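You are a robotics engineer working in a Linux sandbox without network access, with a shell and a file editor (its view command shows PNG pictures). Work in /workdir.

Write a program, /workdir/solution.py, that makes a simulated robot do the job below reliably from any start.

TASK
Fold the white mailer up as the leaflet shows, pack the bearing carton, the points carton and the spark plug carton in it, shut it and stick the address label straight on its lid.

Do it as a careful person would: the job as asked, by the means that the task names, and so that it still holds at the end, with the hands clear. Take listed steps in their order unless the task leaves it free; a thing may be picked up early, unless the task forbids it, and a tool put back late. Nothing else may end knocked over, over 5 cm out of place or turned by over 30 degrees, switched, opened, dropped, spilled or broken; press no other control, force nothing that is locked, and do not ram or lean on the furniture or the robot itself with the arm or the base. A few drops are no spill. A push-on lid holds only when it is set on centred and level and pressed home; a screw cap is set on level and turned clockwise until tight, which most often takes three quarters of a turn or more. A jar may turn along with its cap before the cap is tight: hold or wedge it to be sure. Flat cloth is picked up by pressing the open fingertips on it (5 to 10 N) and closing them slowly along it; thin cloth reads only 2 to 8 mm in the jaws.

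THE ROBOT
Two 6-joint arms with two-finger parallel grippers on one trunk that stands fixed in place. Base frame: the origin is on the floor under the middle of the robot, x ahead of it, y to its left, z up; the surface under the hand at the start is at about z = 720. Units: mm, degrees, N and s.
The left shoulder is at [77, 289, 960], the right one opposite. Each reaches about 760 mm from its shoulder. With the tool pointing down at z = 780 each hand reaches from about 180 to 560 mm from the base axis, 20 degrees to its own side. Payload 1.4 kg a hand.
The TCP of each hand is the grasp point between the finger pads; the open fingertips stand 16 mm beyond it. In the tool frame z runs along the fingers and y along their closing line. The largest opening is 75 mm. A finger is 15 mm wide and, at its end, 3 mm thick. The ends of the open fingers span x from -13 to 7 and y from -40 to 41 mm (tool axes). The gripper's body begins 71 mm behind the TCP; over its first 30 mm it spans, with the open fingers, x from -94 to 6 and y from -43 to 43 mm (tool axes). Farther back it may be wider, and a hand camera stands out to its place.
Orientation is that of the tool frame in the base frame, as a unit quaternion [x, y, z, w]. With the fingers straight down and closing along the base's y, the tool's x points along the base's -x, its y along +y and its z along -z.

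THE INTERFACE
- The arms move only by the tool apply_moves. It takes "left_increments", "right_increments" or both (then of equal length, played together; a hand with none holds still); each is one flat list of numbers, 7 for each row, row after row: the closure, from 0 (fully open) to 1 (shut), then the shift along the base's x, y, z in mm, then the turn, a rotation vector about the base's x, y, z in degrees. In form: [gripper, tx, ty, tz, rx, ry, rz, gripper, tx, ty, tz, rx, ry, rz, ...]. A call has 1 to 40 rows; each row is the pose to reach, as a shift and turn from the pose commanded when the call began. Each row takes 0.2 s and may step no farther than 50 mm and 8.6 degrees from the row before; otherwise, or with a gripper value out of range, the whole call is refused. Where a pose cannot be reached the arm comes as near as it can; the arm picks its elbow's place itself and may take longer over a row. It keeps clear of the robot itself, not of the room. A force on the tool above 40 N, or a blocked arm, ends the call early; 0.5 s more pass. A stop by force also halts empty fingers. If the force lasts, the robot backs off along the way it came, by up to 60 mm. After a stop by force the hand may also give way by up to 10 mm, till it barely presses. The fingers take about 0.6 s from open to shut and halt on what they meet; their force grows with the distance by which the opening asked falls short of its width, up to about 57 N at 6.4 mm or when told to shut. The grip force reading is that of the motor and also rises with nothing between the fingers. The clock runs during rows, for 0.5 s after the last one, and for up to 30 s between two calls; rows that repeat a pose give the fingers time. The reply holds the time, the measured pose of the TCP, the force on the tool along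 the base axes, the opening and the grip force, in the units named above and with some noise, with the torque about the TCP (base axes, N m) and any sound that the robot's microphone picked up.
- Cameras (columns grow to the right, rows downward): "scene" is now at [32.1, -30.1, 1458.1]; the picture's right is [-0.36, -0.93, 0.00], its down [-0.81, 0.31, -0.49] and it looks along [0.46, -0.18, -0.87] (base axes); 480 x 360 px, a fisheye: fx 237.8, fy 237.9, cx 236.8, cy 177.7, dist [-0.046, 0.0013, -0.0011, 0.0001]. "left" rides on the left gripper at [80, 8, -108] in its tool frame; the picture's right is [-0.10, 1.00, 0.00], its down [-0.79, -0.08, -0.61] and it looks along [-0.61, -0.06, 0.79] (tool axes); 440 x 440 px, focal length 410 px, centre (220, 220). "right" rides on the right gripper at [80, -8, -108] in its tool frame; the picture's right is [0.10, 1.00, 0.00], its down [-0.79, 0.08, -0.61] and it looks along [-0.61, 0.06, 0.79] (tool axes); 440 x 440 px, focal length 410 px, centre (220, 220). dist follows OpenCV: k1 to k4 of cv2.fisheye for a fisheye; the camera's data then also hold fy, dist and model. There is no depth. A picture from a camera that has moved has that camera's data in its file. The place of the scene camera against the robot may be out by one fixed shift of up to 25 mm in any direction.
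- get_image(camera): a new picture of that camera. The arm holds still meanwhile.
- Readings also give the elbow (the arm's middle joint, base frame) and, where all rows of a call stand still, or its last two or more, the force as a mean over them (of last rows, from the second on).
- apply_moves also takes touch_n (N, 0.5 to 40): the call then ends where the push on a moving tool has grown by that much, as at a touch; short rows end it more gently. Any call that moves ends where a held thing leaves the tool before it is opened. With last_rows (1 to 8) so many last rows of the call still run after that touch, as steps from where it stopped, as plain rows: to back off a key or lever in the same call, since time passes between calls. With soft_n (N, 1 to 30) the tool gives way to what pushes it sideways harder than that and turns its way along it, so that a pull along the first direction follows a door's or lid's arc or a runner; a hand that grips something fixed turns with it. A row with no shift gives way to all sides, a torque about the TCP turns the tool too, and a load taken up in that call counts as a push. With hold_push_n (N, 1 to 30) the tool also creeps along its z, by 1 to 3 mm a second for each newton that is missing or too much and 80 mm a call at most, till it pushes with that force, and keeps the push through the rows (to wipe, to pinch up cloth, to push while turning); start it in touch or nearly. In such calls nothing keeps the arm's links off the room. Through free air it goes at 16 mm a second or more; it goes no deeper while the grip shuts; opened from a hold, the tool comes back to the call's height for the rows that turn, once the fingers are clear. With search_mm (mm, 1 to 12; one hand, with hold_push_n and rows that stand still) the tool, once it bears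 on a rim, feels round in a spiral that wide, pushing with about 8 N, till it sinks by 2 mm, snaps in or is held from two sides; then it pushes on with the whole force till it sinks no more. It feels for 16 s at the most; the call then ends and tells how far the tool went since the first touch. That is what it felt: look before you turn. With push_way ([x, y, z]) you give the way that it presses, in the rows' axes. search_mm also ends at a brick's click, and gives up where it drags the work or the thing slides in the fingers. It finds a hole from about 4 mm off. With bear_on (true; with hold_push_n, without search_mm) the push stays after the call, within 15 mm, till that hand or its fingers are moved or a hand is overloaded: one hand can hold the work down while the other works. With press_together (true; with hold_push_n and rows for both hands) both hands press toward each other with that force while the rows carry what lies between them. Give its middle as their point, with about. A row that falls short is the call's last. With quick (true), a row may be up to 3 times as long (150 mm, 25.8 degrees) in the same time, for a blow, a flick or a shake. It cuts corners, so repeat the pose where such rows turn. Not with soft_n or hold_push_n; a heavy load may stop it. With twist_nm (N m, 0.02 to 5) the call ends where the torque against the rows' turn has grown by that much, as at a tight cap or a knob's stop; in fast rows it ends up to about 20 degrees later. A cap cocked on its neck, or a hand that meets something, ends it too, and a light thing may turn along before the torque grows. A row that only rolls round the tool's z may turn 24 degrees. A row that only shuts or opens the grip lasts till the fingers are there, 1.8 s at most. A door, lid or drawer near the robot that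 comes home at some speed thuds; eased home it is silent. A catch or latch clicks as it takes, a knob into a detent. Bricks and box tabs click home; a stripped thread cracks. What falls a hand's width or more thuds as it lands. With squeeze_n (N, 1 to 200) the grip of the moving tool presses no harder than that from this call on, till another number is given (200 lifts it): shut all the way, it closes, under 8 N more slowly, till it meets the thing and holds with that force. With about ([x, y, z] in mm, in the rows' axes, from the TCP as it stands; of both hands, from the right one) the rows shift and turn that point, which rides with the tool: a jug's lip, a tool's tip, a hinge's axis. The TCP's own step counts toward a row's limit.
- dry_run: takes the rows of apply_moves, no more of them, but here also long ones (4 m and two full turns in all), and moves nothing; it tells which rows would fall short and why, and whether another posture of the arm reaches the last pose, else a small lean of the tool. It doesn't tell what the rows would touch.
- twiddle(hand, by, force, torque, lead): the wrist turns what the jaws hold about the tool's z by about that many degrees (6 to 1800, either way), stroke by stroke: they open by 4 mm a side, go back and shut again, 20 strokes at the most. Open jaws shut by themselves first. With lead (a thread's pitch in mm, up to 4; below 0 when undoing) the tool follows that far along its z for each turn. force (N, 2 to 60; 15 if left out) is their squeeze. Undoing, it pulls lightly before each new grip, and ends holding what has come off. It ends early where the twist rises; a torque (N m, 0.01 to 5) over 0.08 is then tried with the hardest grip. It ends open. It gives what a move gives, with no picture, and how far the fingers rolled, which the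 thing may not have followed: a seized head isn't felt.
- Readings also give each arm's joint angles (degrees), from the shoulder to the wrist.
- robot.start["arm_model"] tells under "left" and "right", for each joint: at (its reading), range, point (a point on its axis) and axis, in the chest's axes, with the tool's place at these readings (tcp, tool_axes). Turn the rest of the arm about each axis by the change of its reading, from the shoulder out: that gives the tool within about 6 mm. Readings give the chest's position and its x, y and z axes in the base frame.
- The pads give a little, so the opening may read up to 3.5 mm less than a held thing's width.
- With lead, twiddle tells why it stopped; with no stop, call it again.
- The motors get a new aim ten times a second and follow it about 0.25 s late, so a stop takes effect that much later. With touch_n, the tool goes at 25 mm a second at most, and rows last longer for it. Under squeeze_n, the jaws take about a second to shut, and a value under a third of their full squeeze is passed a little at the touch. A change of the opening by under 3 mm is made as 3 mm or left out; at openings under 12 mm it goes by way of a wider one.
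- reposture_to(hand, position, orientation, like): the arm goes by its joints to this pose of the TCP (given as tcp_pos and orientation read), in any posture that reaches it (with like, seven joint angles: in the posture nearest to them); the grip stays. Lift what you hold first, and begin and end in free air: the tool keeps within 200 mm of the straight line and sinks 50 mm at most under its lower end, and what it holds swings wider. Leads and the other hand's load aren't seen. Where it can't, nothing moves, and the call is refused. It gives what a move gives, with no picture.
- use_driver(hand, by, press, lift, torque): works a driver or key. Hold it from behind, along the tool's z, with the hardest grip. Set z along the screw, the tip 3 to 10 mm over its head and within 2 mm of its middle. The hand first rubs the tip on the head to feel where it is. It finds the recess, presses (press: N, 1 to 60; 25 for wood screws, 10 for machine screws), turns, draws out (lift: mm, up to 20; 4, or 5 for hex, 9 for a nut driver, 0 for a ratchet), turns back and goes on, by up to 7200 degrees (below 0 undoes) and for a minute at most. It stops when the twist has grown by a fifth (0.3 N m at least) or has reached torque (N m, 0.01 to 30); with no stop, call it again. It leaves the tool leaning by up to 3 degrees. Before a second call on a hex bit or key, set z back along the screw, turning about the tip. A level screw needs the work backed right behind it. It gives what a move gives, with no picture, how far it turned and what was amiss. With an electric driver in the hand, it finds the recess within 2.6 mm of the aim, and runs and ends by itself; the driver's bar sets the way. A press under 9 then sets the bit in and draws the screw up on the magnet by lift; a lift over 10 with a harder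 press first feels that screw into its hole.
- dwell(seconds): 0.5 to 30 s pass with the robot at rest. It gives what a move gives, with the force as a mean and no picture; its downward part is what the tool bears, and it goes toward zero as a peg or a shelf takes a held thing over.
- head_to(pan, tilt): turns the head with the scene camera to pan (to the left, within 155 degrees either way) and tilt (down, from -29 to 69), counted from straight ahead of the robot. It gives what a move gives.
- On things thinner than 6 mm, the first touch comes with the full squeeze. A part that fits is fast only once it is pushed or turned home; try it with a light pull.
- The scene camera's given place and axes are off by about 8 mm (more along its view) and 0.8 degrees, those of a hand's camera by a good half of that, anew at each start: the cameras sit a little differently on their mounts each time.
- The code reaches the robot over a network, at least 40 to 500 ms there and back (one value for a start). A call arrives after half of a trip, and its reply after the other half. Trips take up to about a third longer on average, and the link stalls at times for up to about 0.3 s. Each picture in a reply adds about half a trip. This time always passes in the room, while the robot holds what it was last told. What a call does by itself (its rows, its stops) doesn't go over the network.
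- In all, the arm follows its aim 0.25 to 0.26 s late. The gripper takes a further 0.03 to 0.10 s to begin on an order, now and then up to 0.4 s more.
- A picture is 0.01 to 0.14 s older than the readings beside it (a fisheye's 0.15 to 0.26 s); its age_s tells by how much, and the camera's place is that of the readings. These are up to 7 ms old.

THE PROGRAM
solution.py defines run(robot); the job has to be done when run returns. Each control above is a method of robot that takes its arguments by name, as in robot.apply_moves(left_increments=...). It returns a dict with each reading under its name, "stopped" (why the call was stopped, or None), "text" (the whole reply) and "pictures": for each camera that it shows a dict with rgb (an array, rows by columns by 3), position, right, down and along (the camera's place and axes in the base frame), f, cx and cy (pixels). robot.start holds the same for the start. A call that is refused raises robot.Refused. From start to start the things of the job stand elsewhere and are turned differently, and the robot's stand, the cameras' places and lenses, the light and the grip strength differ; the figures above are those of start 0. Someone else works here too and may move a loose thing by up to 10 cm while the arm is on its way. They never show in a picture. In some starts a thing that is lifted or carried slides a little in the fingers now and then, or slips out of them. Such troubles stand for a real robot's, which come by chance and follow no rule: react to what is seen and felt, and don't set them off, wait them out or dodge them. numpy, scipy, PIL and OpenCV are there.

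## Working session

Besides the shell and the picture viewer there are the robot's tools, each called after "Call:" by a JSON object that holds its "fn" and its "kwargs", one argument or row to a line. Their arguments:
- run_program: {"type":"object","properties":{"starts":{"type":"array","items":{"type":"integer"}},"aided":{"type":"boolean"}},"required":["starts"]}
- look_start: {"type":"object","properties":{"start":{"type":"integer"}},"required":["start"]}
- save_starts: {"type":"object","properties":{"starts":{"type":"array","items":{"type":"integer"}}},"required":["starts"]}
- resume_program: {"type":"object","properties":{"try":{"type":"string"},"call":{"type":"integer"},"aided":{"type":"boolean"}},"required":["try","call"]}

Start 0 reads:
t: 0.0
left_tcp_pos: [319.2, 106.2, 971.9]
left_orientation: [0.003, 1.0, 0.004, 0.004]
left_force: [-0.3, -0.8, 1.0]
left_wrist_torque: [-0.01, -0.02, -0.02]
left_opening: 74.9
left_finger_force: 0.1
left_joint angles: [32.9, 19.3, 0.0, 83.7, 76.9, 90.6, 32.6]
left_elbow: [150.1, 242.0, 1209.0]
right_tcp_pos: [290.9, -161.7, 992.1]
right_orientation: [-0.005, 1.0, 0.003, -0.003]
right_force: [0.4, 0.0, -0.5]
right_wrist_torque: [-0.02, -0.01, -0.03]
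right_opening: 74.9
right_finger_force: 0.0
right_joint angles: [26.5, 7.9, 0.0, 93.4, 78.7, 89.5, 26.0]
right_elbow: [109.8, -275.0, 1222.0]
chest position: [-0.1, -0.2, 960.1]
chest axes: [[1.0, 0.0, 0.0], [0.0, 1.0, 0.0], [0.0, 0.0, 1.0]]
head pan, tilt: [-21.1, 60.5]
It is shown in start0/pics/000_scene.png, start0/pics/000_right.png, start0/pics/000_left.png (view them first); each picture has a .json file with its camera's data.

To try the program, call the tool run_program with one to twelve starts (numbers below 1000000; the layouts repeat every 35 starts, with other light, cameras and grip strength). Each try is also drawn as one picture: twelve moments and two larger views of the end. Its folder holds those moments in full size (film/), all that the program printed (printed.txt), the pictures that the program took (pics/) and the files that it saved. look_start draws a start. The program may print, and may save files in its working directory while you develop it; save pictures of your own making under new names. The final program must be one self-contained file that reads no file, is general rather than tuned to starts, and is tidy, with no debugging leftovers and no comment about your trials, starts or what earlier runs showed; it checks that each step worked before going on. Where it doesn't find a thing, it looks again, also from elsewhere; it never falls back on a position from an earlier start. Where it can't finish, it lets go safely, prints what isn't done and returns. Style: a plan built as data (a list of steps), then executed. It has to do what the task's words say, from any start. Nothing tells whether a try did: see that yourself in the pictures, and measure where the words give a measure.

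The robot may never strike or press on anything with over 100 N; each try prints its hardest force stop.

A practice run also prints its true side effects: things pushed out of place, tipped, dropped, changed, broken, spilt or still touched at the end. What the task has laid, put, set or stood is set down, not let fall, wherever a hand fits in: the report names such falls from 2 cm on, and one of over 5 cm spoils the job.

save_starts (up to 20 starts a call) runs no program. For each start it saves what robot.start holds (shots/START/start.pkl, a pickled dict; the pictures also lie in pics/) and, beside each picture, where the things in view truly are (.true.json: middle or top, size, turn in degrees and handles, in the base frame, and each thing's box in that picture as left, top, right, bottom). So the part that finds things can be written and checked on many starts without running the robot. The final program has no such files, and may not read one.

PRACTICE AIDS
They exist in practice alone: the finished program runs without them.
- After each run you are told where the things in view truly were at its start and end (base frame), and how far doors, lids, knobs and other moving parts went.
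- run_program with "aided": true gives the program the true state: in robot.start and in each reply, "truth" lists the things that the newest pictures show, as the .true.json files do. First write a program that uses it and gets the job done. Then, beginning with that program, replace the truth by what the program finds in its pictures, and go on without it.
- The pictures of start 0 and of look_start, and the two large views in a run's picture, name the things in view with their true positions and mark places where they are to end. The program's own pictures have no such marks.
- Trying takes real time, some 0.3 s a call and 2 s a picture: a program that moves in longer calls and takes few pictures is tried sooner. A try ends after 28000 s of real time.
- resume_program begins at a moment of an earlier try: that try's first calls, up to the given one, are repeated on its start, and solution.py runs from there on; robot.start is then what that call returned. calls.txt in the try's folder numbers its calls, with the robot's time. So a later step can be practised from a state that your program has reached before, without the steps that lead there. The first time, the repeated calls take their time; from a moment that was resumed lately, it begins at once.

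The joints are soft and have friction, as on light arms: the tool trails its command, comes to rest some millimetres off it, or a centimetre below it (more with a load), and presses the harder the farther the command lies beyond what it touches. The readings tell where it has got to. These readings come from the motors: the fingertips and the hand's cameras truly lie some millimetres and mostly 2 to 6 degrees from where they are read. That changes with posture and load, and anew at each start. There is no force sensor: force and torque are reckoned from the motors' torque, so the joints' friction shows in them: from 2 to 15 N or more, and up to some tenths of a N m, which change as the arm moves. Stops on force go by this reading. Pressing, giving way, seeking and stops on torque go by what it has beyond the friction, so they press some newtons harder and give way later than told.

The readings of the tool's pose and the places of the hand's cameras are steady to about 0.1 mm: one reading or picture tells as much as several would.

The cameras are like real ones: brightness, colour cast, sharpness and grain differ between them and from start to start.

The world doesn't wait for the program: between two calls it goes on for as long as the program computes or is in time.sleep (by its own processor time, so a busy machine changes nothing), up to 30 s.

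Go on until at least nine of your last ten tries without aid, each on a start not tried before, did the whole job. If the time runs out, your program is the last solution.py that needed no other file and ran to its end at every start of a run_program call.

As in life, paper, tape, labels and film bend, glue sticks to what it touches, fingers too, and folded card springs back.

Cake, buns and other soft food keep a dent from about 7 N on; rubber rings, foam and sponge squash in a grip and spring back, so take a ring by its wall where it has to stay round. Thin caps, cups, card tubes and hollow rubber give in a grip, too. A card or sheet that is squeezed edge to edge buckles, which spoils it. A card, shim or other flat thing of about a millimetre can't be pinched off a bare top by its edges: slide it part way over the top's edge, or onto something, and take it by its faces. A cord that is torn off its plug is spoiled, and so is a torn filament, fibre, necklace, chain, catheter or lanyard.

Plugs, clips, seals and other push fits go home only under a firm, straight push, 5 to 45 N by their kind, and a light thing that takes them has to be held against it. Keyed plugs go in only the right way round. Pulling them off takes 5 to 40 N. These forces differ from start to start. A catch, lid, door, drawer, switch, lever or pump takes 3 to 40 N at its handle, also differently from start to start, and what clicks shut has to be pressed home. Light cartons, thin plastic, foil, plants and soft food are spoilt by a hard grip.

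```bash
cd /workdir; ls -laR . | head -50; cat start0/pics/*.json; nproc; free -g; python3 -c "import cv2, scipy, numpy; print(cv2.__version__, scipy.__version__, numpy.__version__)"; pip list 2>/dev/null
```

```text
.:
total 16
drwxr-xr-x  4 agent agent 4096 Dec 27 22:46 .
drwxr-xr-x 22 root  root  4096 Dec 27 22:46 ..
drwxr-xr-x  2 agent agent 4096 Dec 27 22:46 pics
drwxr-xr-x  3 agent agent 4096 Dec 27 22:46 start0

./pics:
total 8
drwxr-xr-x 2 agent agent 4096 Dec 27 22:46 .
drwxr-xr-x 4 agent agent 4096 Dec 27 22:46 ..

./start0:
total 12
drwxr-xr-x 3 agent agent 4096 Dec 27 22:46 .
drwxr-xr-x 4 agent agent 4096 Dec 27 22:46 ..
drwxr-xr-x 2 agent agent 4096 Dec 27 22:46 pics

./start0/pics:
total 740
drwxr-xr-x 2 agent agent   4096 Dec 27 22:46 .
drwxr-xr-x 3 agent agent   4096 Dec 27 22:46 ..
-rw-r--r-- 1 agent agent    195 Jan  1  1970 000_left.json
-rw-r--r-- 1 agent agent 223280 Jan  1  1970 000_left.png
-rw-r--r-- 1 agent agent    197 Jan  1  1970 000_right.json
-rw-r--r-- 1 agent agent 233514 Jan  1  1970 000_right.png
-rw-r--r-- 1 agent agent    268 Jan  1  1970 000_scene.json
-rw-r--r-- 1 agent agent 272500 Jan  1  1970 000_scene.png
{"position": [238.7, 114.4, 1079.4], "right": [0.1023, 0.9948, 0.0084], "down": [0.7823, -0.0857, 0.617], "along": [0.6144, -0.0565, -0.787], "f": 409.9, "cx": 220.0, "cy": 220.0, "age_s": 0.037}{"position": [211.4, -170.5, 1101.1], "right": [-0.1079, 0.9942, 0.0078], "down": [0.7896, 0.0809, 0.6083], "along": [0.6041, 0.0718, -0.7936], "f": 409.9, "cx": 220.0, "cy": 220.0, "age_s": 0.055}{"position": [32.1, -30.1, 1458.1], "right": [-0.3602, -0.9329, 0.0], "down": [-0.8116, 0.3133, -0.4931], "along": [0.46, -0.1776, -0.87], "f": 237.8, "cx": 236.8, "cy": 177.7, "fy": 237.9, "dist": [-0.046, 0.0013, -0.0011, 0.0001], "model": "fisheye",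 "age_s": 0.224}2
               total        used        free      shared  buff/cache   available
Mem:               3           0           3           0           0           3
Swap:              0           0           0
4.12.0 1.16.1 2.3.5
```

View /workdir/start0/pics/000_scene.png

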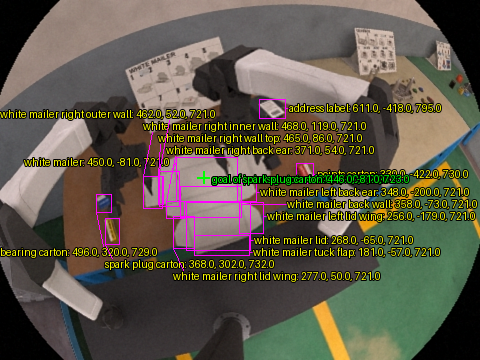

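View /workdir/start0/pics/000_right.png

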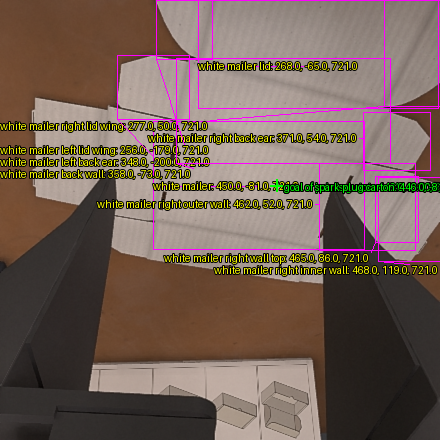

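View /workdir/start0/pics/000_left.png

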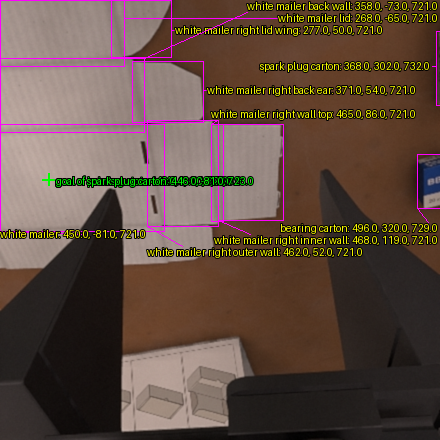

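Call:
{"fn": "save_starts", "kwargs": {
  "starts": [0,1,2,3,4,5,6,7,8,9,10,11,12,13,14,15,16,17,18,19]
}}

```text
shots/0: start.pkl, pics/000_scene.true.json, pics/000_right.true.json, pics/000_left.true.json
shots/1: start.pkl, pics/000_scene.true.json, pics/000_right.true.json, pics/000_left.true.json
shots/2: start.pkl, pics/000_scene.true.json, pics/000_right.true.json, pics/000_left.true.json
shots/3: start.pkl, pics/000_scene.true.json, pics/000_right.true.json, pics/000_left.true.json
shots/4: start.pkl, pics/000_scene.true.json, pics/000_right.true.json, pics/000_left.true.json
shots/5: start.pkl, pics/000_scene.true.json, pics/000_right.true.json, pics/000_left.true.json
shots/6: start.pkl, pics/000_scene.true.json, pics/000_right.true.json, pics/000_left.true.json
shots/7: start.pkl, pics/000_scene.true.json, pics/000_right.true.json, pics/000_left.true.json
shots/8: start.pkl, pics/000_scene.true.json, pics/000_right.true.json, pics/000_left.true.json
shots/9: start.pkl, pics/000_scene.true.json, pics/000_right.true.json, pics/000_left.true.json
shots/10: start.pkl, pics/000_scene.true.json, pics/000_right.true.json, pics/000_left.true.json
shots/11: start.pkl, pics/000_scene.true.json, pics/000_right.true.json, pics/000_left.true.json
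shots/12: start.pkl, pics/000_scene.true.json, pics/000_right.true.json, pics/000_left.true.json
shots/13: start.pkl, pics/000_scene.true.json, pics/000_right.true.json, pics/000_left.true.json
shots/14: start.pkl, pics/000_scene.true.json, pics/000_right.true.json, pics/000_left.true.json
shots/15: start.pkl, pics/000_scene.true.json, pics/000_right.true.json, pics/000_left.true.json
shots/16: start.pkl, pics/000_scene.true.json, pics/000_right.true.json, pics/000_left.true.json
shots/17: start.pkl, pics/000_scene.true.json, pics/000_right.true.json, pics/000_left.true.json
shots/18: start.pkl, pics/000_scene.true.json, pics/000_right.true.json, pics/000_left.true.json
shots/19: start.pkl, pics/000_scene.true.json, pics/000_right.true.json, pics/000_left.true.json
```

Call:
{"fn": "look_start", "kwargs": {
  "start": 1
}}

```text
t: 0.0
left_tcp_pos: [363.2, 149.1, 934.3]
left_orientation: [0.006, 1.0, -0.006, -0.003]
left_force: [-0.2, -0.7, 0.1]
left_wrist_torque: [0.01, -0.02, 0.0]
left_opening: 75.1
left_finger_force: 0.1
left_joint angles: [23.3, 24.1, 0.0, 85.7, 70.2, 89.3, 22.6]
left_elbow: [177.0, 249.8, 1201.0]
right_tcp_pos: [295.1, -153.4, 986.2]
right_orientation: [-0.003, 1.0, 0.004, -0.003]
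right_force: [0.2, 0.2, 1.0]
right_wrist_torque: [-0.02, 0.0, -0.04]
right_opening: 75.1
right_finger_force: 0.0
right_joint angles: [27.5, 9.5, 0.0, 92.9, 77.6, 89.4, 27.1]
right_elbow: [117.0, -271.2, 1219.9]
chest position: [-0.1, -0.1, 960.2]
chest axes: [[1.0, 0.0, 0.0], [0.0, 1.0, 0.0], [0.0, 0.0, 1.0]]
head pan, tilt: [-7.2, 57.1]
pictures: runs/002_start1/pics/000_scene.png, runs/002_start1/pics/000_right.png, runs/002_start1/pics/000_left.png
```

```bash
cd /workdir; ls shots/0 shots/0/pics; cat shots/0/pics/000_scene.true.json; echo; python3 -c "
import pickle
d=pickle.load(open('shots/0/start.pkl','rb'))
for k,v in d.items():
    if k=='pictures':
        for c,p in v.items(): print(c,{a:(b if a!='rgb' else b.shape) for a,b in p.items()})
    else: print(k,':',v)
"
mkdir -p v; python3 -c "
import cv2
im=cv2.imread('shots/0/pics/000_scene.png'); cv2.imwrite('v/a.png',cv2.resize(im,None,fx=3,fy=3,interpolation=cv2.INTER_CUBIC))"
```

```text
shots/0:
pics
start.pkl

shots/0/pics:
000_left.json
000_left.png
000_left.true.json
000_right.json
000_right.png
000_right.true.json
000_scene.json
000_scene.png
000_scene.true.json
{"time_s": 0.0, "things": [{"name": "white mailer", "centre": [450.0, -81.0, 721.0], "size": [206.0, 123.0, 3.0], "yaw": 85.0, "tilt": 0, "foot_top_z": [720.0, 723.0], "box": [176, 157, 237, 201]}, {"name": "bearing carton", "centre": [496.0, 320.0, 729.0], "size": [52.0, 52.0, 18.0], "yaw": 100.0, "tilt": 0, "foot_top_z": [720.0, 738.0], "box": [96, 194, 111, 212]}, {"name": "white mailer inside", "top": [446.0, -81.0, 723.0], "size": [162.0, 96.0], "yaw": 85.0}, {"name": "points carton", "centre": [330.0, -422.0, 730.0], "size": [60.0, 40.0, 20.0], "yaw": -4.0, "tilt": 0, "foot_top_z": [720.0, 740.0], "box": [296, 163, 313, 183]}, {"name": "spark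 plug carton", "centre": [368.0, 302.0, 732.0], "size": [88.0, 24.0, 24.0], "yaw": -171.0, "tilt": 0, "foot_top_z": [720.0, 744.0], "box": [105, 218, 119, 244]}, {"name": "address label", "centre": [611.0, -418.0, 795.0], "size": [60.0, 90.0, 0.0], "yaw": -78.0, "tilt": 0, "foot_top_z": [794.0, 796.0], "box": [259, 99, 285, 118]}, {"name": "white mailer right lid wing", "centre": [277.0, 50.0, 721.0], "handles": [[266.0, 72.0, 721.0]], "moves": "turns", "axis": [1.0, -0.09, 0.0], "pivot": [278.0, 27.0, 721.0], "now": 0.0, "shut_open": [90.0, 0.0], "box": [173, 216, 194, 248]}, {"name": "white mailer right back ear", "centre": [371.0, 54.0, 721.0], "handles": [[377.0, 75.0, 721.0]], "moves": "turns", "axis": [1.0, -0.09, 0.0], "pivot": [366.0, 27.0, 721.0], "now": 0.0, "shut_open": [90.0, 0.0], "box": [166, 201, 184, 218]}, {"name": "white mailer left lid wing", "centre": [256.0, -179.0, 721.0], "handles": [[241.0, -199.0, 721.0]], "moves": "turns", "axis": [-1.0, 0.09, 0.0], "pivot": [261.0, -156.0, 721.0], "now": 0.0, "shut_open": [90.0, 0.0], "box": [239, 202, 263, 233]}, {"name": "white mailer left back ear", "centre": [348.0, -200.0, 721.0], "handles": [[350.0, -222.0, 721.0]], "moves": "turns", "axis": [-1.0, 0.09, 0.0], "pivot": [348.0, -172.0, 721.0], "now": 0.0, "shut_open": [90.0, 0.0], "box": [237, 183, 256, 201]}, {"name": "white mailer lid", "centre": [268.0, -65.0, 721.0], "moves": "turns", "axis": [0.09, 1.0, 0.0], "pivot": [328.0, -70.0, 721.0], "now": -0.0, "shut_open": [90.0, 0.0], "box": [186, 202, 250, 250]}, {"name": "white mailer right wall top", "centre": [465.0, 86.0, 721.0], "moves": "turns", "axis": [1.0, -0.09, 0.0], "pivot": [465.0, 82.0, 721.0], "now": 0.0, "shut_open": [90.0, 0.0], "box": [158, 176, 163, 204]}, {"name": "white mailer right inner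 wall", "centre": [468.0, 119.0, 721.0], "handles": [[470.0, 141.0, 721.0]], "moves": "turns", "axis": [1.0, -0.09, 0.0], "pivot": [465.0, 89.0, 721.0], "now": 0.0, "shut_open": [90.0, 0.0], "box": [143, 176, 162, 208]}, {"name": "white mailer right outer wall", "centre": [462.0, 52.0, 721.0], "moves": "turns", "axis": [1.0, -0.09, 0.0], "pivot": [459.0, 22.0, 721.0], "now": 0.0, "shut_open": [90.0, 0.0], "box": [159, 171, 179, 206]}, {"name": "white mailer back wall", "centre": [358.0, -73.0, 721.0], "moves": "turns", "axis": [0.09, 1.0, 0.0], "pivot": [388.0, -76.0, 721.0], "now": -0.0, "shut_open": [90.0, 0.0], "box": [180, 186, 241, 217]}, {"name": "white mailer tuck flap", "centre": [181.0, -57.0, 721.0], "handles": [[163.0, -55.0, 721.0]], "moves": "turns", "axis": [0.09, 1.0, 0.0], "pivot": [208.0, -59.0, 721.0], "now": -0.0, "shut_open": [90.0, 0.0], "box": [194, 235, 249, 255]}]}
stopped : None
text : t: 0.0
left_tcp_pos: [319.2, 106.2, 971.9]
left_orientation: [0.003, 1.0, 0.004, 0.004]
left_force: [-0.3, -0.8, 1.0]
left_wrist_torque: [-0.01, -0.02, -0.02]
left_opening: 74.9
left_finger_force: 0.1
left_joint angles: [32.9, 19.3, 0.0, 83.7, 76.9, 90.6, 32.6]
left_elbow: [150.1, 242.0, 1209.0]
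right_tcp_pos: [290.9, -161.7, 992.1]
right_orientation: [-0.005, 1.0, 0.003, -0.003]
right_force: [0.4, 0.0, -0.5]
right_wrist_torque: [-0.02, -0.01, -0.03]
right_opening: 74.9
right_finger_force: 0.0
right_joint angles: [26.5, 7.9, 0.0, 93.4, 78.7, 89.5, 26.0]
right_elbow: [109.8, -275.0, 1222.0]
chest position: [-0.1, -0.2, 960.1]
chest axes: [[1.0, 0.0, 0.0], [0.0, 1.0, 0.0], [0.0, 0.0, 1.0]]
head pan, tilt: [-21.1, 60.5]
t : 0.0
left_tcp_pos : [319.2, 106.2, 971.9]
left_orientation : [0.003, 1.0, 0.004, 0.004]
left_force : [-0.3, -0.8, 1.0]
left_wrist_torque : [-0.01, -0.02, -0.02]
left_opening : 74.9
left_finger_force : 0.1
left_joint angles : [32.9, 19.3, 0.0, 83.7, 76.9, 90.6, 32.6]
left_elbow : [150.1, 242.0, 1209.0]
right_tcp_pos : [290.9, -161.7, 992.1]
right_orientation : [-0.005, 1.0, 0.003, -0.003]
right_force : [0.4, 0.0, -0.5]
right_wrist_torque : [-0.02, -0.01, -0.03]
right_opening : 74.9
right_finger_force : 0.0
right_joint angles : [26.5, 7.9, 0.0, 93.4, 78.7, 89.5, 26.0]
right_elbow : [109.8, -275.0, 1222.0]
chest position : [-0.1, -0.2, 960.1]
chest axes : [[1.0, 0.0, 0.0], [0.0, 1.0, 0.0], [0.0, 0.0, 1.0]]
head pan, tilt : [-21.1, 60.5]
scene {'position': array([  32.1,  -30.1, 1458.1]), 'right': array([-0.3602, -0.9329,  0.    ]), 'down': array([-0.8116,  0.3133, -0.4931]), 'along': array([ 0.46  , -0.1776, -0.87  ]), 'f': 237.8, 'cx': 236.8, 'cy': 177.7, 'fy': 237.9, 'dist': array([-0.046 ,  0.0013, -0.0011,  0.0001]), 'model': 'fisheye', 'age_s': 0.224, 'rgb': (360, 480, 3)}
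right {'position': array([ 211.4, -170.5, 1101.1]), 'right': array([-0.1079,  0.9942,  0.0078]), 'down': array([0.7896, 0.0809, 0.6083]), 'along': array([ 0.6041,  0.0718, -0.7936]), 'f': 409.9, 'cx': 220.0, 'cy': 220.0, 'age_s': 0.055, 'rgb': (440, 440, 3)}
left {'position': array([ 238.7,  114.4, 1079.4]), 'right': array([0.1023, 0.9948, 0.0084]), 'down': array([ 0.7823, -0.0857,  0.617 ]), 'along': array([ 0.6144, -0.0565, -0.787 ]), 'f': 409.9, 'cx': 220.0, 'cy': 220.0, 'age_s': 0.037, 'rgb': (440, 440, 3)}
arm_model : {'left': {'at': [32.87, 19.29, 0.0, 83.69, 76.88, 90.63, 32.56], 'range': [[-148.0, 173.0], [-88.0, 118.0], [0.0, 0.0], [2.0, 175.0], [-88.0, 88.0], [2.0, 178.0], [-118.0, 118.0]], 'point': [[60.0, 300.0, -40.9], [76.8, 289.1, 0.0], [76.8, 289.1, 0.0], [150.0, 241.8, 249.2], [361.9, 104.9, 252.6], [395.2, 83.4, 178.7], [362.3, 105.1, 143.3]], 'axis': [[0.0, 0.0, -1.0], [0.5427, 0.8399, 0.0], [0.0, 0.0, 0.0], [0.5427, 0.8399, 0.0], [0.5427, 0.8399, 0.0], [0.8399, -0.5427, 0.0024], [-0.0079, -0.0079, 0.9999]], 'slides': [False, False, False, False, False, False, False], 'tcp': [319.4, 106.4, 12.0], 'tool_axes': [[-1.0, 0.0055, -0.0079], [0.0054, 1.0, 0.0079], [0.0079, 0.0079, -0.9999]]}, 'right': {'at': [26.55, 7.87, 0.0, 93.45, 78.72, 89.5, 25.96], 'range': [[-148.0, 173.0], [-88.0, 118.0], [0.0, 0.0], [2.0, 175.0], [-88.0, 88.0], [2.0, 178.0], [-118.0, 118.0]], 'point': [[60.0, -300.0, -40.9], [77.9, -291.0, 0.0], [77.9, -291.0, 0.0], [110.2, -274.9, 261.5], [335.7, -162.2, 272.3], [371.0, -144.6, 198.2], [335.5, -162.0, 163.0]], 'axis': [[0.0, 0.0, 1.0], [-0.4469, 0.8946, 0.0], [0.0, 0.0, 0.0], [-0.4469, 0.8946, 0.0], [-0.4469, 0.8946, 0.0], [-0.8946, -0.4469, 0.0007], [-0.0046, 0.0075, -1.0]], 'slides': [False, False, False, False, False, False, False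], 'tcp': [290.9, -161.5, 32.2], 'tool_axes': [[-0.9999, -0.0103, 0.0045], [-0.0103, 0.9999, 0.0075], [-0.0046, 0.0075, -1.0]]}}
```

View /workdir/v/a.png

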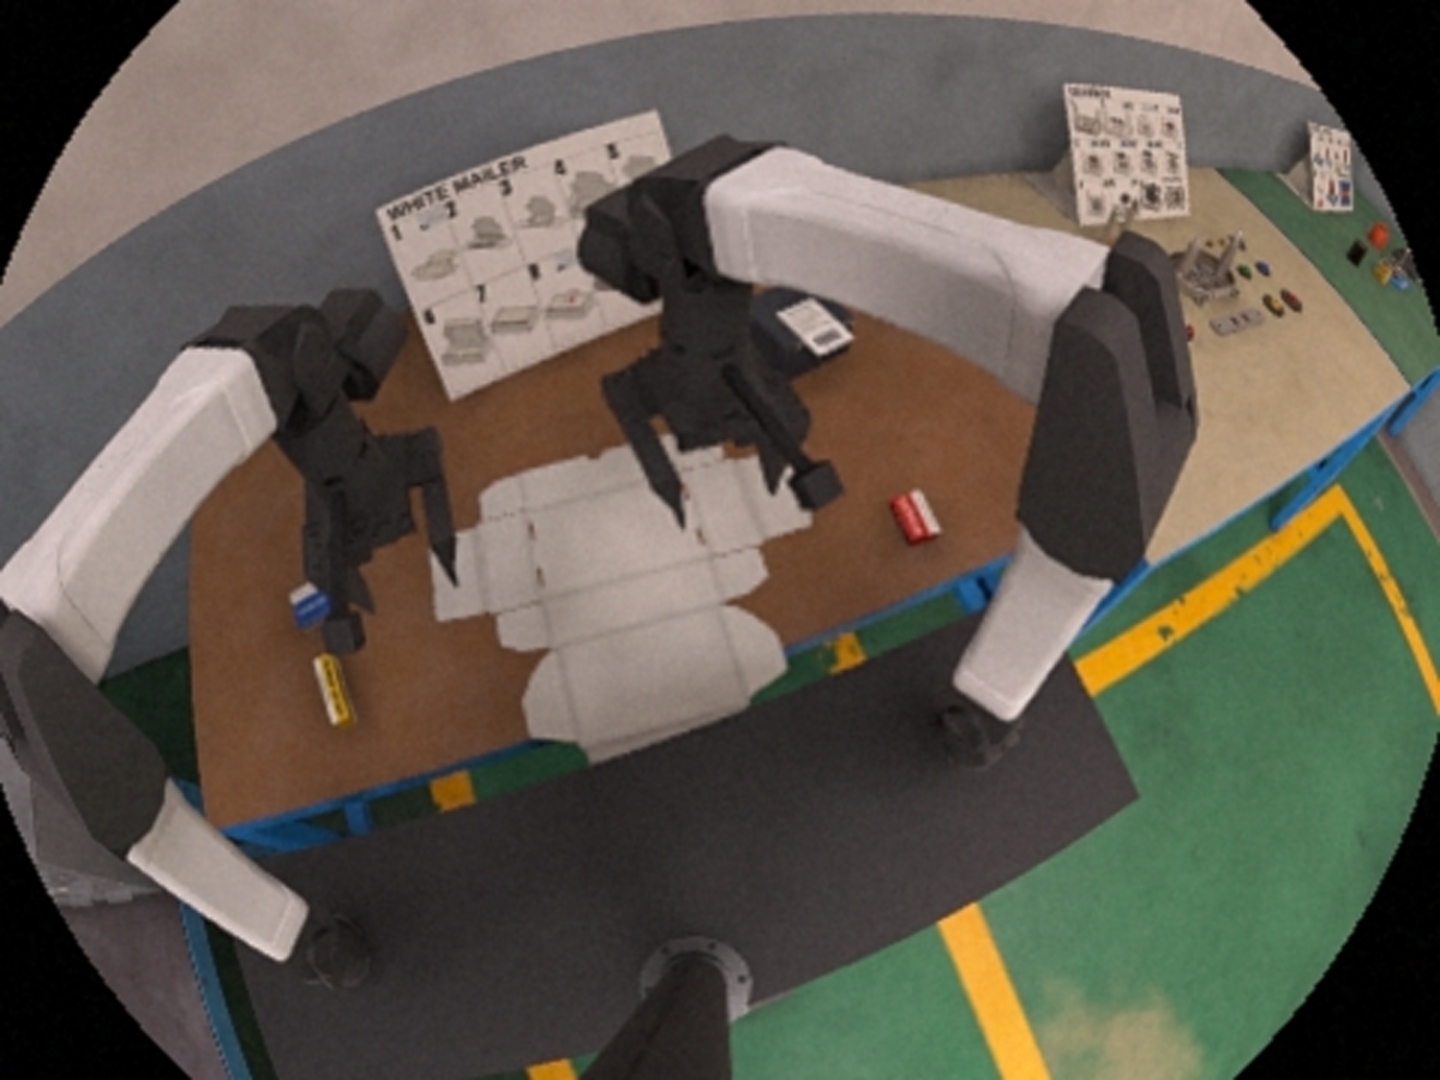

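Call:
{"fn": "save_starts", "kwargs": {
  "starts": [20,21,22,23,24,25,26,27,28,29,30,31,32,33,34]
}}

```text
shots/20: start.pkl, pics/000_scene.true.json, pics/000_right.true.json, pics/000_left.true.json
shots/21: start.pkl, pics/000_scene.true.json, pics/000_right.true.json, pics/000_left.true.json
shots/22: start.pkl, pics/000_scene.true.json, pics/000_right.true.json, pics/000_left.true.json
shots/23: start.pkl, pics/000_scene.true.json, pics/000_right.true.json, pics/000_left.true.json
shots/24: start.pkl, pics/000_scene.true.json, pics/000_right.true.json, pics/000_left.true.json
shots/25: start.pkl, pics/000_scene.true.json, pics/000_right.true.json, pics/000_left.true.json
shots/26: start.pkl, pics/000_scene.true.json, pics/000_right.true.json, pics/000_left.true.json
shots/27: start.pkl, pics/000_scene.true.json, pics/000_right.true.json, pics/000_left.true.json
shots/28: start.pkl, pics/000_scene.true.json, pics/000_right.true.json, pics/000_left.true.json
shots/29: start.pkl, pics/000_scene.true.json, pics/000_right.true.json, pics/000_left.true.json
shots/30: start.pkl, pics/000_scene.true.json, pics/000_right.true.json, pics/000_left.true.json
shots/31: start.pkl, pics/000_scene.true.json, pics/000_right.true.json, pics/000_left.true.json
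shots/32: start.pkl, pics/000_scene.true.json, pics/000_right.true.json, pics/000_left.true.json
shots/33: start.pkl, pics/000_scene.true.json, pics/000_right.true.json, pics/000_left.true.json
shots/34: start.pkl, pics/000_scene.true.json, pics/000_right.true.json, pics/000_left.true.json
```

```bash
cd /workdir; python3 -c "
import cv2, numpy as np
ims=[cv2.imread(f'shots/{i}/pics/000_scene.png') for i in range(1,13)]
cv2.imwrite('v/a.png',np.vstack([np.hstack(ims[r*4:r*4+4]) for r in range(3)]))
import json
for i in range(20):
    T={}
    for c in ['scene','left','right']:
        for t in json.load(open(f'shots/{i}/pics/000_{c}.true.json'))['things']: T[t['name']]=t
    s=''
    for n in ['white mailer','bearing carton','points carton','spark plug carton','address label']:
        if n in T: s+=f\"{n[:5]} {[int(x) for x in T[n]['centre']]} {[int(x) for x in T[n]['size']]} {T[n]['yaw']:.0f} | \"
    print(i,s, [k for k in T if not k.startswith('white') and k not in ['bearing carton','points carton','spark plug carton','address label']])
"
```

```text
0 white [450, -81, 721] [206, 123, 3] 85 | beari [496, 320, 729] [52, 52, 18] 100 | point [330, -422, 730] [60, 40, 20] -4 | spark [368, 302, 732] [88, 24, 24] -171 | addre [611, -418, 795] [60, 90, 0] -78 |  []
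1 white [404, 12, 721] [206, 123, 3] 142 | beari [477, 356, 729] [52, 52, 18] 154 | point [429, -454, 730] [60, 40, 20] -176 | spark [336, 278, 732] [88, 24, 24] -42 | addre [526, -297, 795] [60, 90, 0] -55 |  []
2 white [520, 16, 721] [206, 123, 3] -158 | beari [528, 416, 729] [52, 52, 18] 172 | point [355, -384, 730] [60, 40, 20] 43 | spark [374, 336, 732] [88, 24, 24] 151 | addre [490, -400, 795] [60, 90, 0] -59 |  ['label feeder']
3 white [476, -25, 721] [206, 123, 3] -7 | beari [473, 319, 729] [52, 52, 18] 12 | point [383, -293, 730] [60, 40, 20] 10 | spark [315, 345, 732] [88, 24, 24] -152 | addre [550, -410, 795] [60, 90, 0] -61 |  ['label feeder']
4 white [485, -33, 721] [206, 123, 3] 22 | beari [327, 421, 729] [52, 52, 18] 79 | point [580, -206, 730] [60, 40, 20] -93 | spark [467, 396, 732] [88, 24, 24] 123 | addre [461, -349, 795] [60, 90, 0] -94 |  []
5 white [423, -44, 721] [206, 123, 3] -143 | beari [378, 324, 729] [52, 52, 18] 14 | point [421, -365, 730] [60, 40, 20] 152 | spark [312, 194, 732] [88, 24, 24] 108 | addre [550, -438, 795] [60, 90, 0] -87 |  []
6 white [374, 7, 721] [206, 123, 3] -97 | beari [482, 288, 729] [52, 52, 18] 159 | point [425, -264, 730] [60, 40, 20] 171 | spark [390, 443, 732] [88, 24, 24] -62 | addre [566, -240, 795] [60, 90, 0] -102 |  []
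7 white [351, -28, 721] [206, 123, 3] -76 | beari [418, 266, 729] [52, 52, 18] -37 | point [332, -454, 730] [60, 40, 20] 140 | spark [502, 387, 732] [88, 24, 24] 68 | addre [515, -323, 795] [60, 90, 0] -105 |  []
8 white [432, -30, 721] [206, 123, 3] -124 | beari [396, 324, 729] [52, 52, 18] -97 | point [379, -433, 730] [60, 40, 20] -64 | spark [384, 237, 732] [88, 24, 24] -154 | addre [504, -406, 795] [60, 90, 0] -52 |  ['label feeder']
9 white [410, 53, 721] [206, 123, 3] -112 | beari [385, 300, 729] [52, 52, 18] -161 | point [421, -348, 730] [60, 40, 20] -92 | spark [511, 471, 732] [88, 24, 24] 60 | addre [539, -308, 795] [60, 90, 0] -96 |  []
10 white [393, 84, 721] [206, 123, 3] -98 | beari [230, 126, 729] [52, 52, 18] 79 | point [468, -229, 730] [60, 40, 20] 122 | spark [269, 331, 732] [88, 24, 24] -75 | addre [367, -410, 795] [60, 90, 0] -101 |  ['label feeder']
11 white [366, 42, 721] [206, 123, 3] -64 | beari [428, 300, 729] [52, 52, 18] 72 | point [315, -310, 730] [60, 40, 20] 5 | spark [335, 475, 732] [88, 24, 24] -131 | addre [400, -284, 795] [60, 90, 0] -87 |  ['label feeder']
12 white [473, -91, 721] [206, 123, 3] 2 | beari [568, 318, 729] [52, 52, 18] -37 | point [318, -317, 730] [60, 40, 20] -130 | spark [324, 230, 732] [88, 24, 24] 87 | addre [517, -296, 795] [60, 90, 0] -76 |  []
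13 white [366, 39, 721] [206, 123, 3] -25 | beari [466, 377, 729] [52, 52, 18] -12 | point [291, -287, 730] [60, 40, 20] 92 | spark [283, 360, 732] [88, 24, 24] 71 | addre [421, -384, 795] [60, 90, 0] -119 |  []
14 white [314, -17, 721] [206, 123, 3] -68 | beari [411, 326, 729] [52, 52, 18] 74 | point [263, -471, 730] [60, 40, 20] -175 | spark [253, 385, 732] [88, 24, 24] 135 | addre [447, -369, 795] [60, 90, 0] -124 |  []
15 white [412, 12, 721] [206, 123, 3] -93 | beari [687, 134, 729] [52, 52, 18] 5 | point [349, -274, 730] [60, 40, 20] 176 | spark [585, 192, 732] [88, 24, 24] 161 | addre [531, -385, 795] [60, 90, 0] -126 |  []
16 white [413, 143, 721] [206, 123, 3] 155 | beari [421, 309, 729] [52, 52, 18] 161 | point [481, -197, 730] [60, 40, 20] 162 | spark [661, 353, 732] [88, 24, 24] -44 | addre [607, -332, 795] [60, 90, 0] -119 |  []
17 white [461, 112, 721] [206, 123, 3] -112 | beari [676, 241, 729] [52, 52, 18] 115 | point [573, -191, 730] [60, 40, 20] 141 | spark [626, 393, 732] [88, 24, 24] 44 | addre [649, -233, 795] [60, 90, 0] -92 |  []
18 white [434, 31, 721] [206, 123, 3] -88 | beari [612, 225, 729] [52, 52, 18] 66 | point [446, -271, 730] [60, 40, 20] -70 | spark [565, 334, 732] [88, 24, 24] -166 | addre [598, -321, 795] [60, 90, 0] -72 |  []
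19 white [478, 53, 721] [206, 123, 3] -26 | beari [397, 309, 729] [52, 52, 18] -157 | point [476, -175, 730] [60, 40, 20] -136 | spark [372, 438, 732] [88, 24, 24] -102 | addre [437, -361, 795] [60, 90, 0] -78 |  ['label feeder']
```

View /workdir/v/a.png

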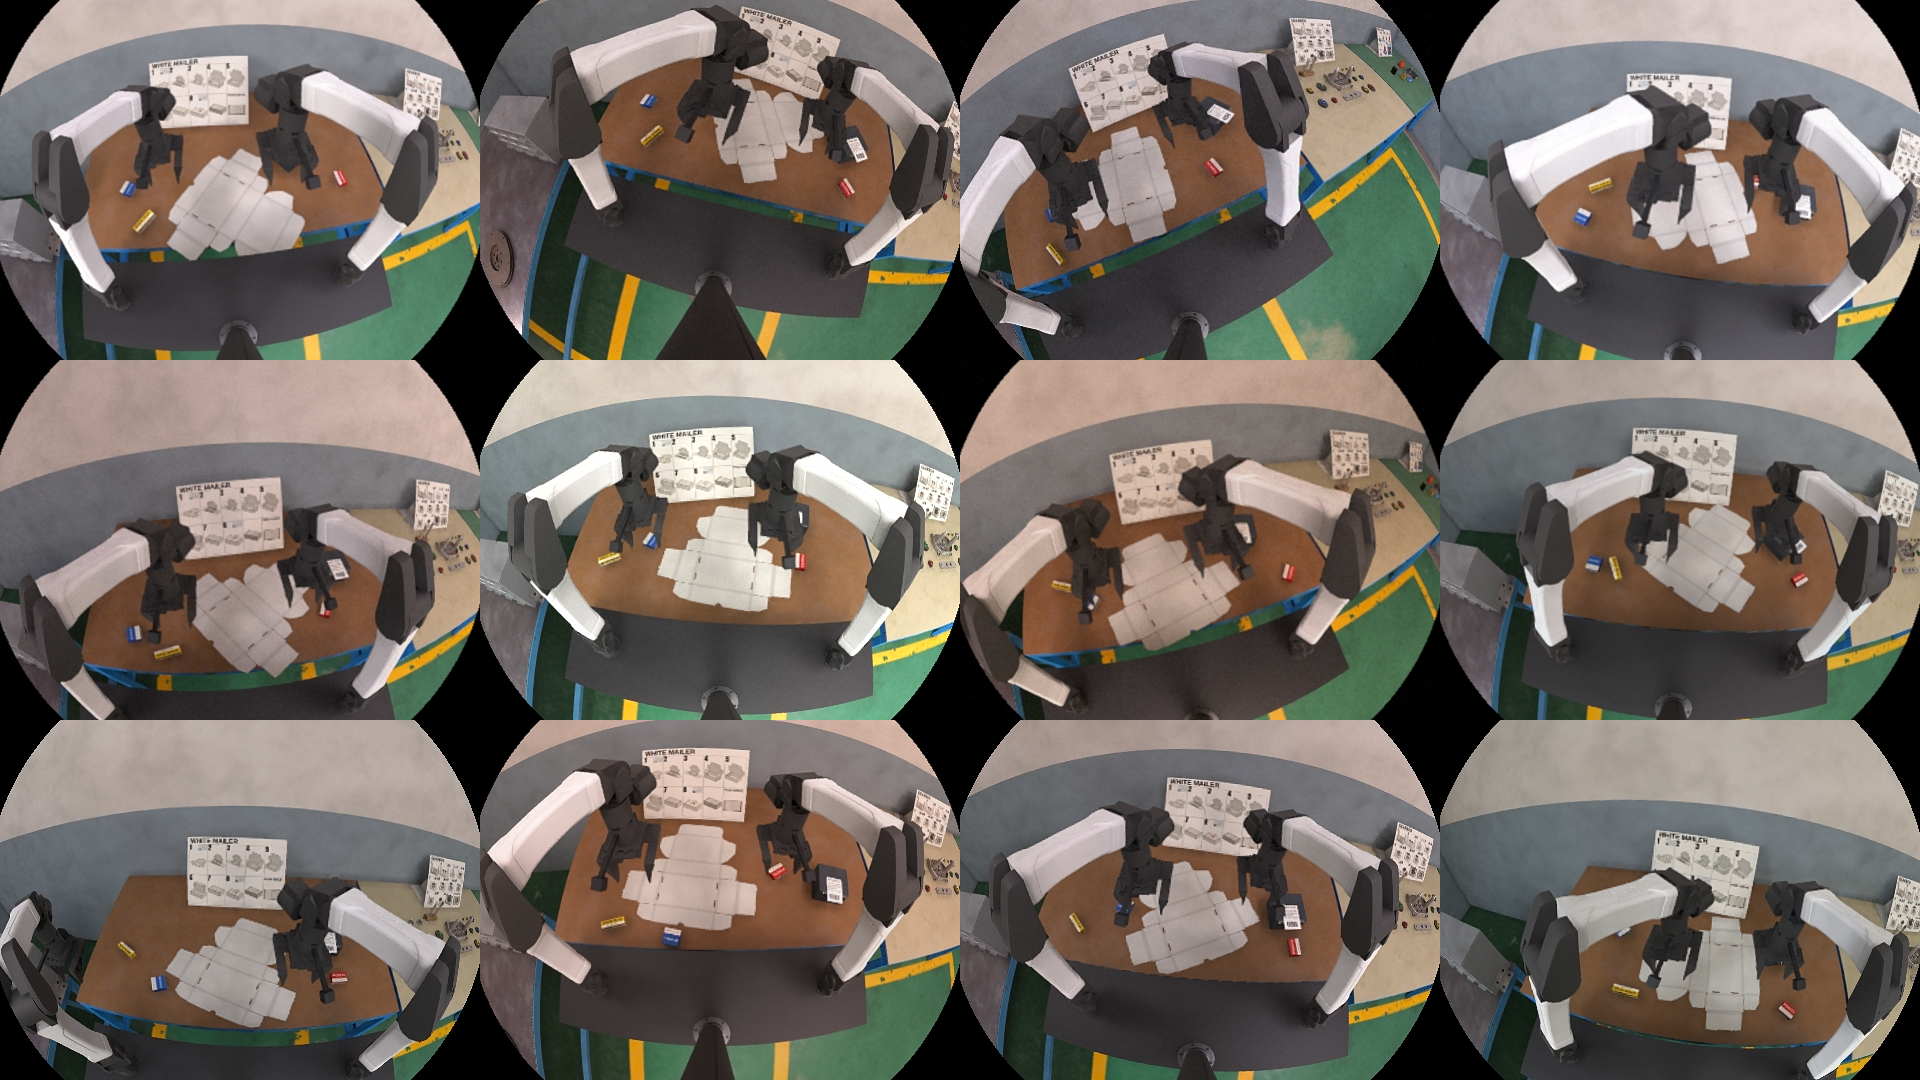

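```bash
cd /workdir; python3 -c "
import cv2, numpy as np
ims=[cv2.imread(f'shots/{i}/pics/000_scene.png') for i in range(13,35)]+[np.zeros((360,480,3),np.uint8)]*2
cv2.imwrite('v/a.png',np.vstack([np.hstack(ims[r*4:r*4+4]) for r in range(3)]))
cv2.imwrite('v/b.png',np.vstack([np.hstack(ims[r*4:r*4+4]) for r in range(3,6)]))
import json
names=set()
for i in range(35):
    T={}
    for c in ['scene','left','right']:
        for t in json.load(open(f'shots/{i}/pics/000_{c}.true.json'))['things']: T[t['name']]=t
    names|=set(T)
    s=''
    for n in ['white mailer','bearing carton','points carton','spark plug carton','address label']:
        if n in T: s+=f\"{n[:5]} {[int(x) for x in T[n]['centre']]} {T[n]['yaw']:.0f} | \"
    if i>=20: print(i,s)
    if 'label feeder' in T: print('    ',T['label feeder'], T['address label'])
print(names)
for t in json.load(open(f'shots/10/pics/000_scene.true.json'))['things']: print(t)
"

```

```text
     {'name': 'label feeder', 'centre': [522.0, -380.0, 757.0], 'size': [120.0, 118.0, 75.0], 'yaw': -59.0, 'tilt': 0, 'foot_top_z': [720.0, 795.0], 'box': [0, 142, 68, 252]} {'name': 'address label', 'centre': [490.0, -400.0, 795.0], 'size': [60.0, 90.0, 0.0], 'yaw': -59.0, 'tilt': 0, 'foot_top_z': [794.0, 796.0]}
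     {'name': 'label feeder', 'centre': [584.0, -392.0, 757.0], 'size': [120.0, 118.0, 75.0], 'yaw': -61.0, 'tilt': 0, 'foot_top_z': [720.0, 795.0], 'box': [0, 162, 57, 241]} {'name': 'address label', 'centre': [550.0, -410.0, 795.0], 'size': [60.0, 90.0, 0.0], 'yaw': -61.0, 'tilt': 0, 'foot_top_z': [794.0, 796.0]}
     {'name': 'label feeder', 'centre': [534.0, -383.0, 757.0], 'size': [120.0, 118.0, 75.0], 'yaw': -52.0, 'tilt': 0, 'foot_top_z': [720.0, 795.0], 'box': [0, 116, 137, 276]} {'name': 'address label', 'centre': [504.0, -406.0, 795.0], 'size': [60.0, 90.0, 0.0], 'yaw': -52.0, 'tilt': 0, 'foot_top_z': [794.0, 796.0], 'box': [0, 182, 56, 256]}
     {'name': 'label feeder', 'centre': [404.0, -417.0, 757.0], 'size': [120.0, 118.0, 75.0], 'yaw': -101.0, 'tilt': 0, 'foot_top_z': [720.0, 795.0]} {'name': 'address label', 'centre': [367.0, -410.0, 795.0], 'size': [60.0, 90.0, 0.0], 'yaw': -101.0, 'tilt': 0, 'foot_top_z': [794.0, 796.0]}
     {'name': 'label feeder', 'centre': [438.0, -282.0, 757.0], 'size': [120.0, 118.0, 75.0], 'yaw': -87.0, 'tilt': 0, 'foot_top_z': [720.0, 795.0], 'box': [0, 28, 95, 215]} {'name': 'address label', 'centre': [400.0, -284.0, 795.0], 'size': [60.0, 90.0, 0.0], 'yaw': -87.0, 'tilt': 0, 'foot_top_z': [794.0, 796.0], 'box': [0, 94, 18, 157]}
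     {'name': 'label feeder', 'centre': [474.0, -353.0, 757.0], 'size': [120.0, 118.0, 75.0], 'yaw': -78.0, 'tilt': 0, 'foot_top_z': [720.0, 795.0], 'box': [203, 168, 326, 303]} {'name': 'address label', 'centre': [437.0, -361.0, 795.0], 'size': [60.0, 90.0, 0.0], 'yaw': -78.0, 'tilt': 0, 'foot_top_z': [794.0, 796.0], 'box': [232, 182, 303, 267]}
20 white [466, 18, 721] -2 | point [258, -214, 730] -15 | spark [343, 408, 732] -162 | addre [476, -234, 795] -72 | 
     {'name': 'label feeder', 'centre': [512.0, -222.0, 757.0], 'size': [120.0, 118.0, 75.0], 'yaw': -72.0, 'tilt': 0, 'foot_top_z': [720.0, 795.0], 'box': [7, 164, 172, 298]} {'name': 'address label', 'centre': [476.0, -234.0, 795.0], 'size': [60.0, 90.0, 0.0], 'yaw': -72.0, 'tilt': 0, 'foot_top_z': [794.0, 796.0], 'box': [17, 178, 119, 261]}
21 white [426, 30, 721] -81 | beari [583, 246, 729] -21 | point [482, -301, 730] -98 | spark [401, 323, 732] 136 | addre [558, -283, 795] -92 | 
22 white [511, 171, 721] -155 | beari [509, 510, 729] -103 | point [377, -37, 730] 72 | spark [412, 362, 732] -145 | addre [526, -206, 795] -95 | 
     {'name': 'label feeder', 'centre': [564.0, -209.0, 757.0], 'size': [120.0, 118.0, 75.0], 'yaw': -95.0, 'tilt': 0, 'foot_top_z': [720.0, 795.0], 'box': [278, 250, 318, 369]} {'name': 'address label', 'centre': [526.0, -206.0, 795.0], 'size': [60.0, 90.0, 0.0], 'yaw': -95.0, 'tilt': 0, 'foot_top_z': [794.0, 796.0]}
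23 white [394, 14, 721] -75 | beari [459, 245, 729] 159 | point [249, -391, 730] 151 | spark [448, 362, 732] -12 | addre [352, -346, 795] -59 | 
     {'name': 'label feeder', 'centre': [385.0, -326.0, 757.0], 'size': [120.0, 118.0, 75.0], 'yaw': -59.0, 'tilt': 0, 'foot_top_z': [720.0, 795.0], 'box': [0, 7, 116, 195]} {'name': 'address label', 'centre': [352.0, -346.0, 795.0], 'size': [60.0, 90.0, 0.0], 'yaw': -59.0, 'tilt': 0, 'foot_top_z': [794.0, 796.0], 'box': [0, 74, 32, 130]}
24 white [489, 101, 721] 168 | beari [308, 253, 729] -18 | point [296, -258, 730] -133 | spark [305, 411, 732] -93 | addre [490, -304, 795] -72 | 
25 white [359, 28, 721] -77 | beari [538, 247, 729] 11 | point [383, -304, 730] -19 | spark [505, 343, 732] -59 | addre [566, -291, 795] -93 | 
26 white [377, -30, 721] -96 | beari [580, 225, 729] 2 | point [427, -455, 730] -11 | spark [397, 281, 732] -27 | addre [411, -348, 795] -74 | 
     {'name': 'label feeder', 'centre': [448.0, -337.0, 757.0], 'size': [120.0, 118.0, 75.0], 'yaw': -74.0, 'tilt': 0, 'foot_top_z': [720.0, 795.0], 'box': [0, 57, 97, 228]} {'name': 'address label', 'centre': [411.0, -348.0, 795.0], 'size': [60.0, 90.0, 0.0], 'yaw': -74.0, 'tilt': 0, 'foot_top_z': [794.0, 796.0], 'box': [0, 128, 21, 173]}
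27 white [459, 107, 721] -164 | beari [529, 338, 729] -27 | point [340, -329, 730] -49 | spark [720, 284, 732] 49 | addre [447, -333, 795] -115 | 
28 white [513, 39, 721] 153 | beari [593, 340, 729] 23 | point [327, -318, 730] 18 | spark [502, 377, 732] 145 | addre [508, -360, 795] -90 | 
29 white [427, -9, 721] -148 | beari [474, 259, 729] 61 | point [348, -418, 730] -6 | spark [472, 389, 732] -166 | addre [462, -402, 795] -63 | 
30 white [392, -21, 721] -117 | beari [399, 387, 729] 108 | point [357, -433, 730] -108 | spark [271, 161, 732] -115 | addre [513, -354, 795] -115 | 
31 white [380, -12, 721] -66 | beari [583, 279, 729] 85 | spark [424, 270, 732] -91 | addre [446, -386, 795] -100 | 
32 white [398, 80, 721] -81 | beari [468, 318, 729] 62 | point [440, -279, 730] -17 | spark [566, 379, 732] -151 | addre [620, -198, 795] -95 | 
33 white [416, 17, 721] -1 | beari [358, 518, 729] 149 | point [255, -196, 730] -106 | spark [433, 393, 732] -76 | addre [568, -190, 795] -60 | 
34 white [459, -95, 721] -2 | beari [451, 394, 729] -117 | point [275, -342, 730] -4 | spark [280, 291, 732] -53 | 
{'address label', 'white mailer tuck flap', 'white mailer lid', 'white mailer left back ear', 'white mailer front wall', 'white mailer right back ear', 'points carton', 'white mailer right inner wall', 'white mailer left wall top', 'white mailer', 'white mailer back wall', 'white mailer inside', 'spark plug carton', 'white mailer left outer wall', 'white mailer left lid wing', 'white mailer right outer wall', 'white mailer right front ear', 'white mailer left front ear', 'label feeder', 'white mailer left inner wall', 'white mailer right wall top', 'bearing carton', 'white mailer right lid wing'}
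{'name': 'white mailer', 'centre': [393.0, 84.0, 721.0], 'size': [206.0, 123.0, 3.0], 'yaw': -98.0, 'tilt': 0, 'foot_top_z': [720.0, 723.0], 'box': [174, 152, 241, 193]}
{'name': 'bearing carton', 'centre': [230.0, 126.0, 729.0], 'size': [52.0, 52.0, 18.0], 'yaw': 79.0, 'tilt': 0, 'foot_top_z': [720.0, 738.0], 'box': [182, 207, 202, 227]}
{'name': 'white mailer inside', 'top': [397.0, 84.0, 723.0], 'size': [162.0, 96.0], 'yaw': -98.0}
{'name': 'points carton', 'centre': [468.0, -229.0, 730.0], 'size': [60.0, 40.0, 20.0], 'yaw': 122.0, 'tilt': 0, 'foot_top_z': [720.0, 740.0], 'box': [288, 143, 307, 162]}
{'name': 'spark plug carton', 'centre': [269.0, 331.0, 732.0], 'size': [88.0, 24.0, 24.0], 'yaw': -75.0, 'tilt': 0, 'foot_top_z': [720.0, 744.0], 'box': [121, 196, 147, 211]}
{'name': 'address label', 'centre': [367.0, -410.0, 795.0], 'size': [60.0, 90.0, 0.0], 'yaw': -101.0, 'tilt': 0, 'foot_top_z': [794.0, 796.0], 'box': [347, 158, 362, 184]}
{'name': 'white mailer right inner wall', 'centre': [366.0, -115.0, 721.0], 'handles': [[363.0, -137.0, 721.0]], 'moves': 'turns', 'axis': [-0.99, 0.13, 0.0], 'pivot': [370.0, -85.0, 721.0], 'now': 0.0, 'shut_open': [90.0, 0.0], 'box': [257, 163, 277, 195]}
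{'name': 'white mailer right wall top', 'centre': [370.0, -82.0, 721.0], 'moves': 'turns', 'axis': [-0.99, 0.13, 0.0], 'pivot': [371.0, -79.0, 721.0], 'now': 0.0, 'shut_open': [90.0, 0.0], 'box': [255, 163, 260, 194]}
{'name': 'white mailer right outer wall', 'centre': [375.0, -49.0, 721.0], 'moves': 'turns', 'axis': [-0.99, 0.13, 0.0], 'pivot': [379.0, -18.0, 721.0], 'now': 0.0, 'shut_open': [90.0, 0.0], 'box': [235, 159, 259, 195]}
{'name': 'white mailer right front ear', 'centre': [286.0, -30.0, 721.0], 'handles': [[287.0, -52.0, 721.0]], 'moves': 'turns', 'axis': [-0.99, 0.13, 0.0], 'pivot': [287.0, -3.0, 721.0], 'now': -0.0, 'shut_open': [90.0, 0.0], 'box': [233, 193, 252, 210]}
{'name': 'white mailer right back ear', 'centre': [466.0, -54.0, 721.0], 'handles': [[459.0, -75.0, 721.0]], 'moves': 'turns', 'axis': [-0.99, 0.13, 0.0], 'pivot': [471.0, -27.0, 721.0], 'now': 0.0, 'shut_open': [90.0, 0.0], 'box': [240, 145, 257, 160]}
{'name': 'white mailer left front ear', 'centre': [319.0, 222.0, 721.0], 'handles': [[326.0, 244.0, 721.0]], 'moves': 'turns', 'axis': [0.99, -0.13, 0.0], 'pivot': [314.0, 196.0, 721.0], 'now': -0.0, 'shut_open': [90.0, 0.0], 'box': [157, 183, 176, 202]}
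{'name': 'white mailer front wall', 'centre': [302.0, 96.0, 721.0], 'moves': 'turns', 'axis': [0.13, 0.99, 0.0], 'pivot': [332.0, 92.0, 721.0], 'now': 0.0, 'shut_open': [90.0, 0.0], 'box': [172, 184, 234, 210]}
{'name': 'label feeder', 'centre': [404.0, -417.0, 757.0], 'size': [120.0, 118.0, 75.0], 'yaw': -101.0, 'tilt': 0, 'foot_top_z': [720.0, 795.0], 'box': [331, 143, 369, 185]}
{'name': 'white mailer left outer wall', 'centre': [410.0, 217.0, 721.0], 'moves': 'turns', 'axis': [0.99, -0.13, 0.0], 'pivot': [406.0, 187.0, 721.0], 'now': 0.0, 'shut_open': [90.0, 0.0], 'box': [158, 151, 183, 184]}
{'name': 'white mailer left wall top', 'centre': [415.0, 251.0, 721.0], 'moves': 'turns', 'axis': [0.99, -0.13, 0.0], 'pivot': [414.0, 247.0, 721.0], 'now': 0.0, 'shut_open': [90.0, 0.0], 'box': [157, 151, 166, 182]}
```

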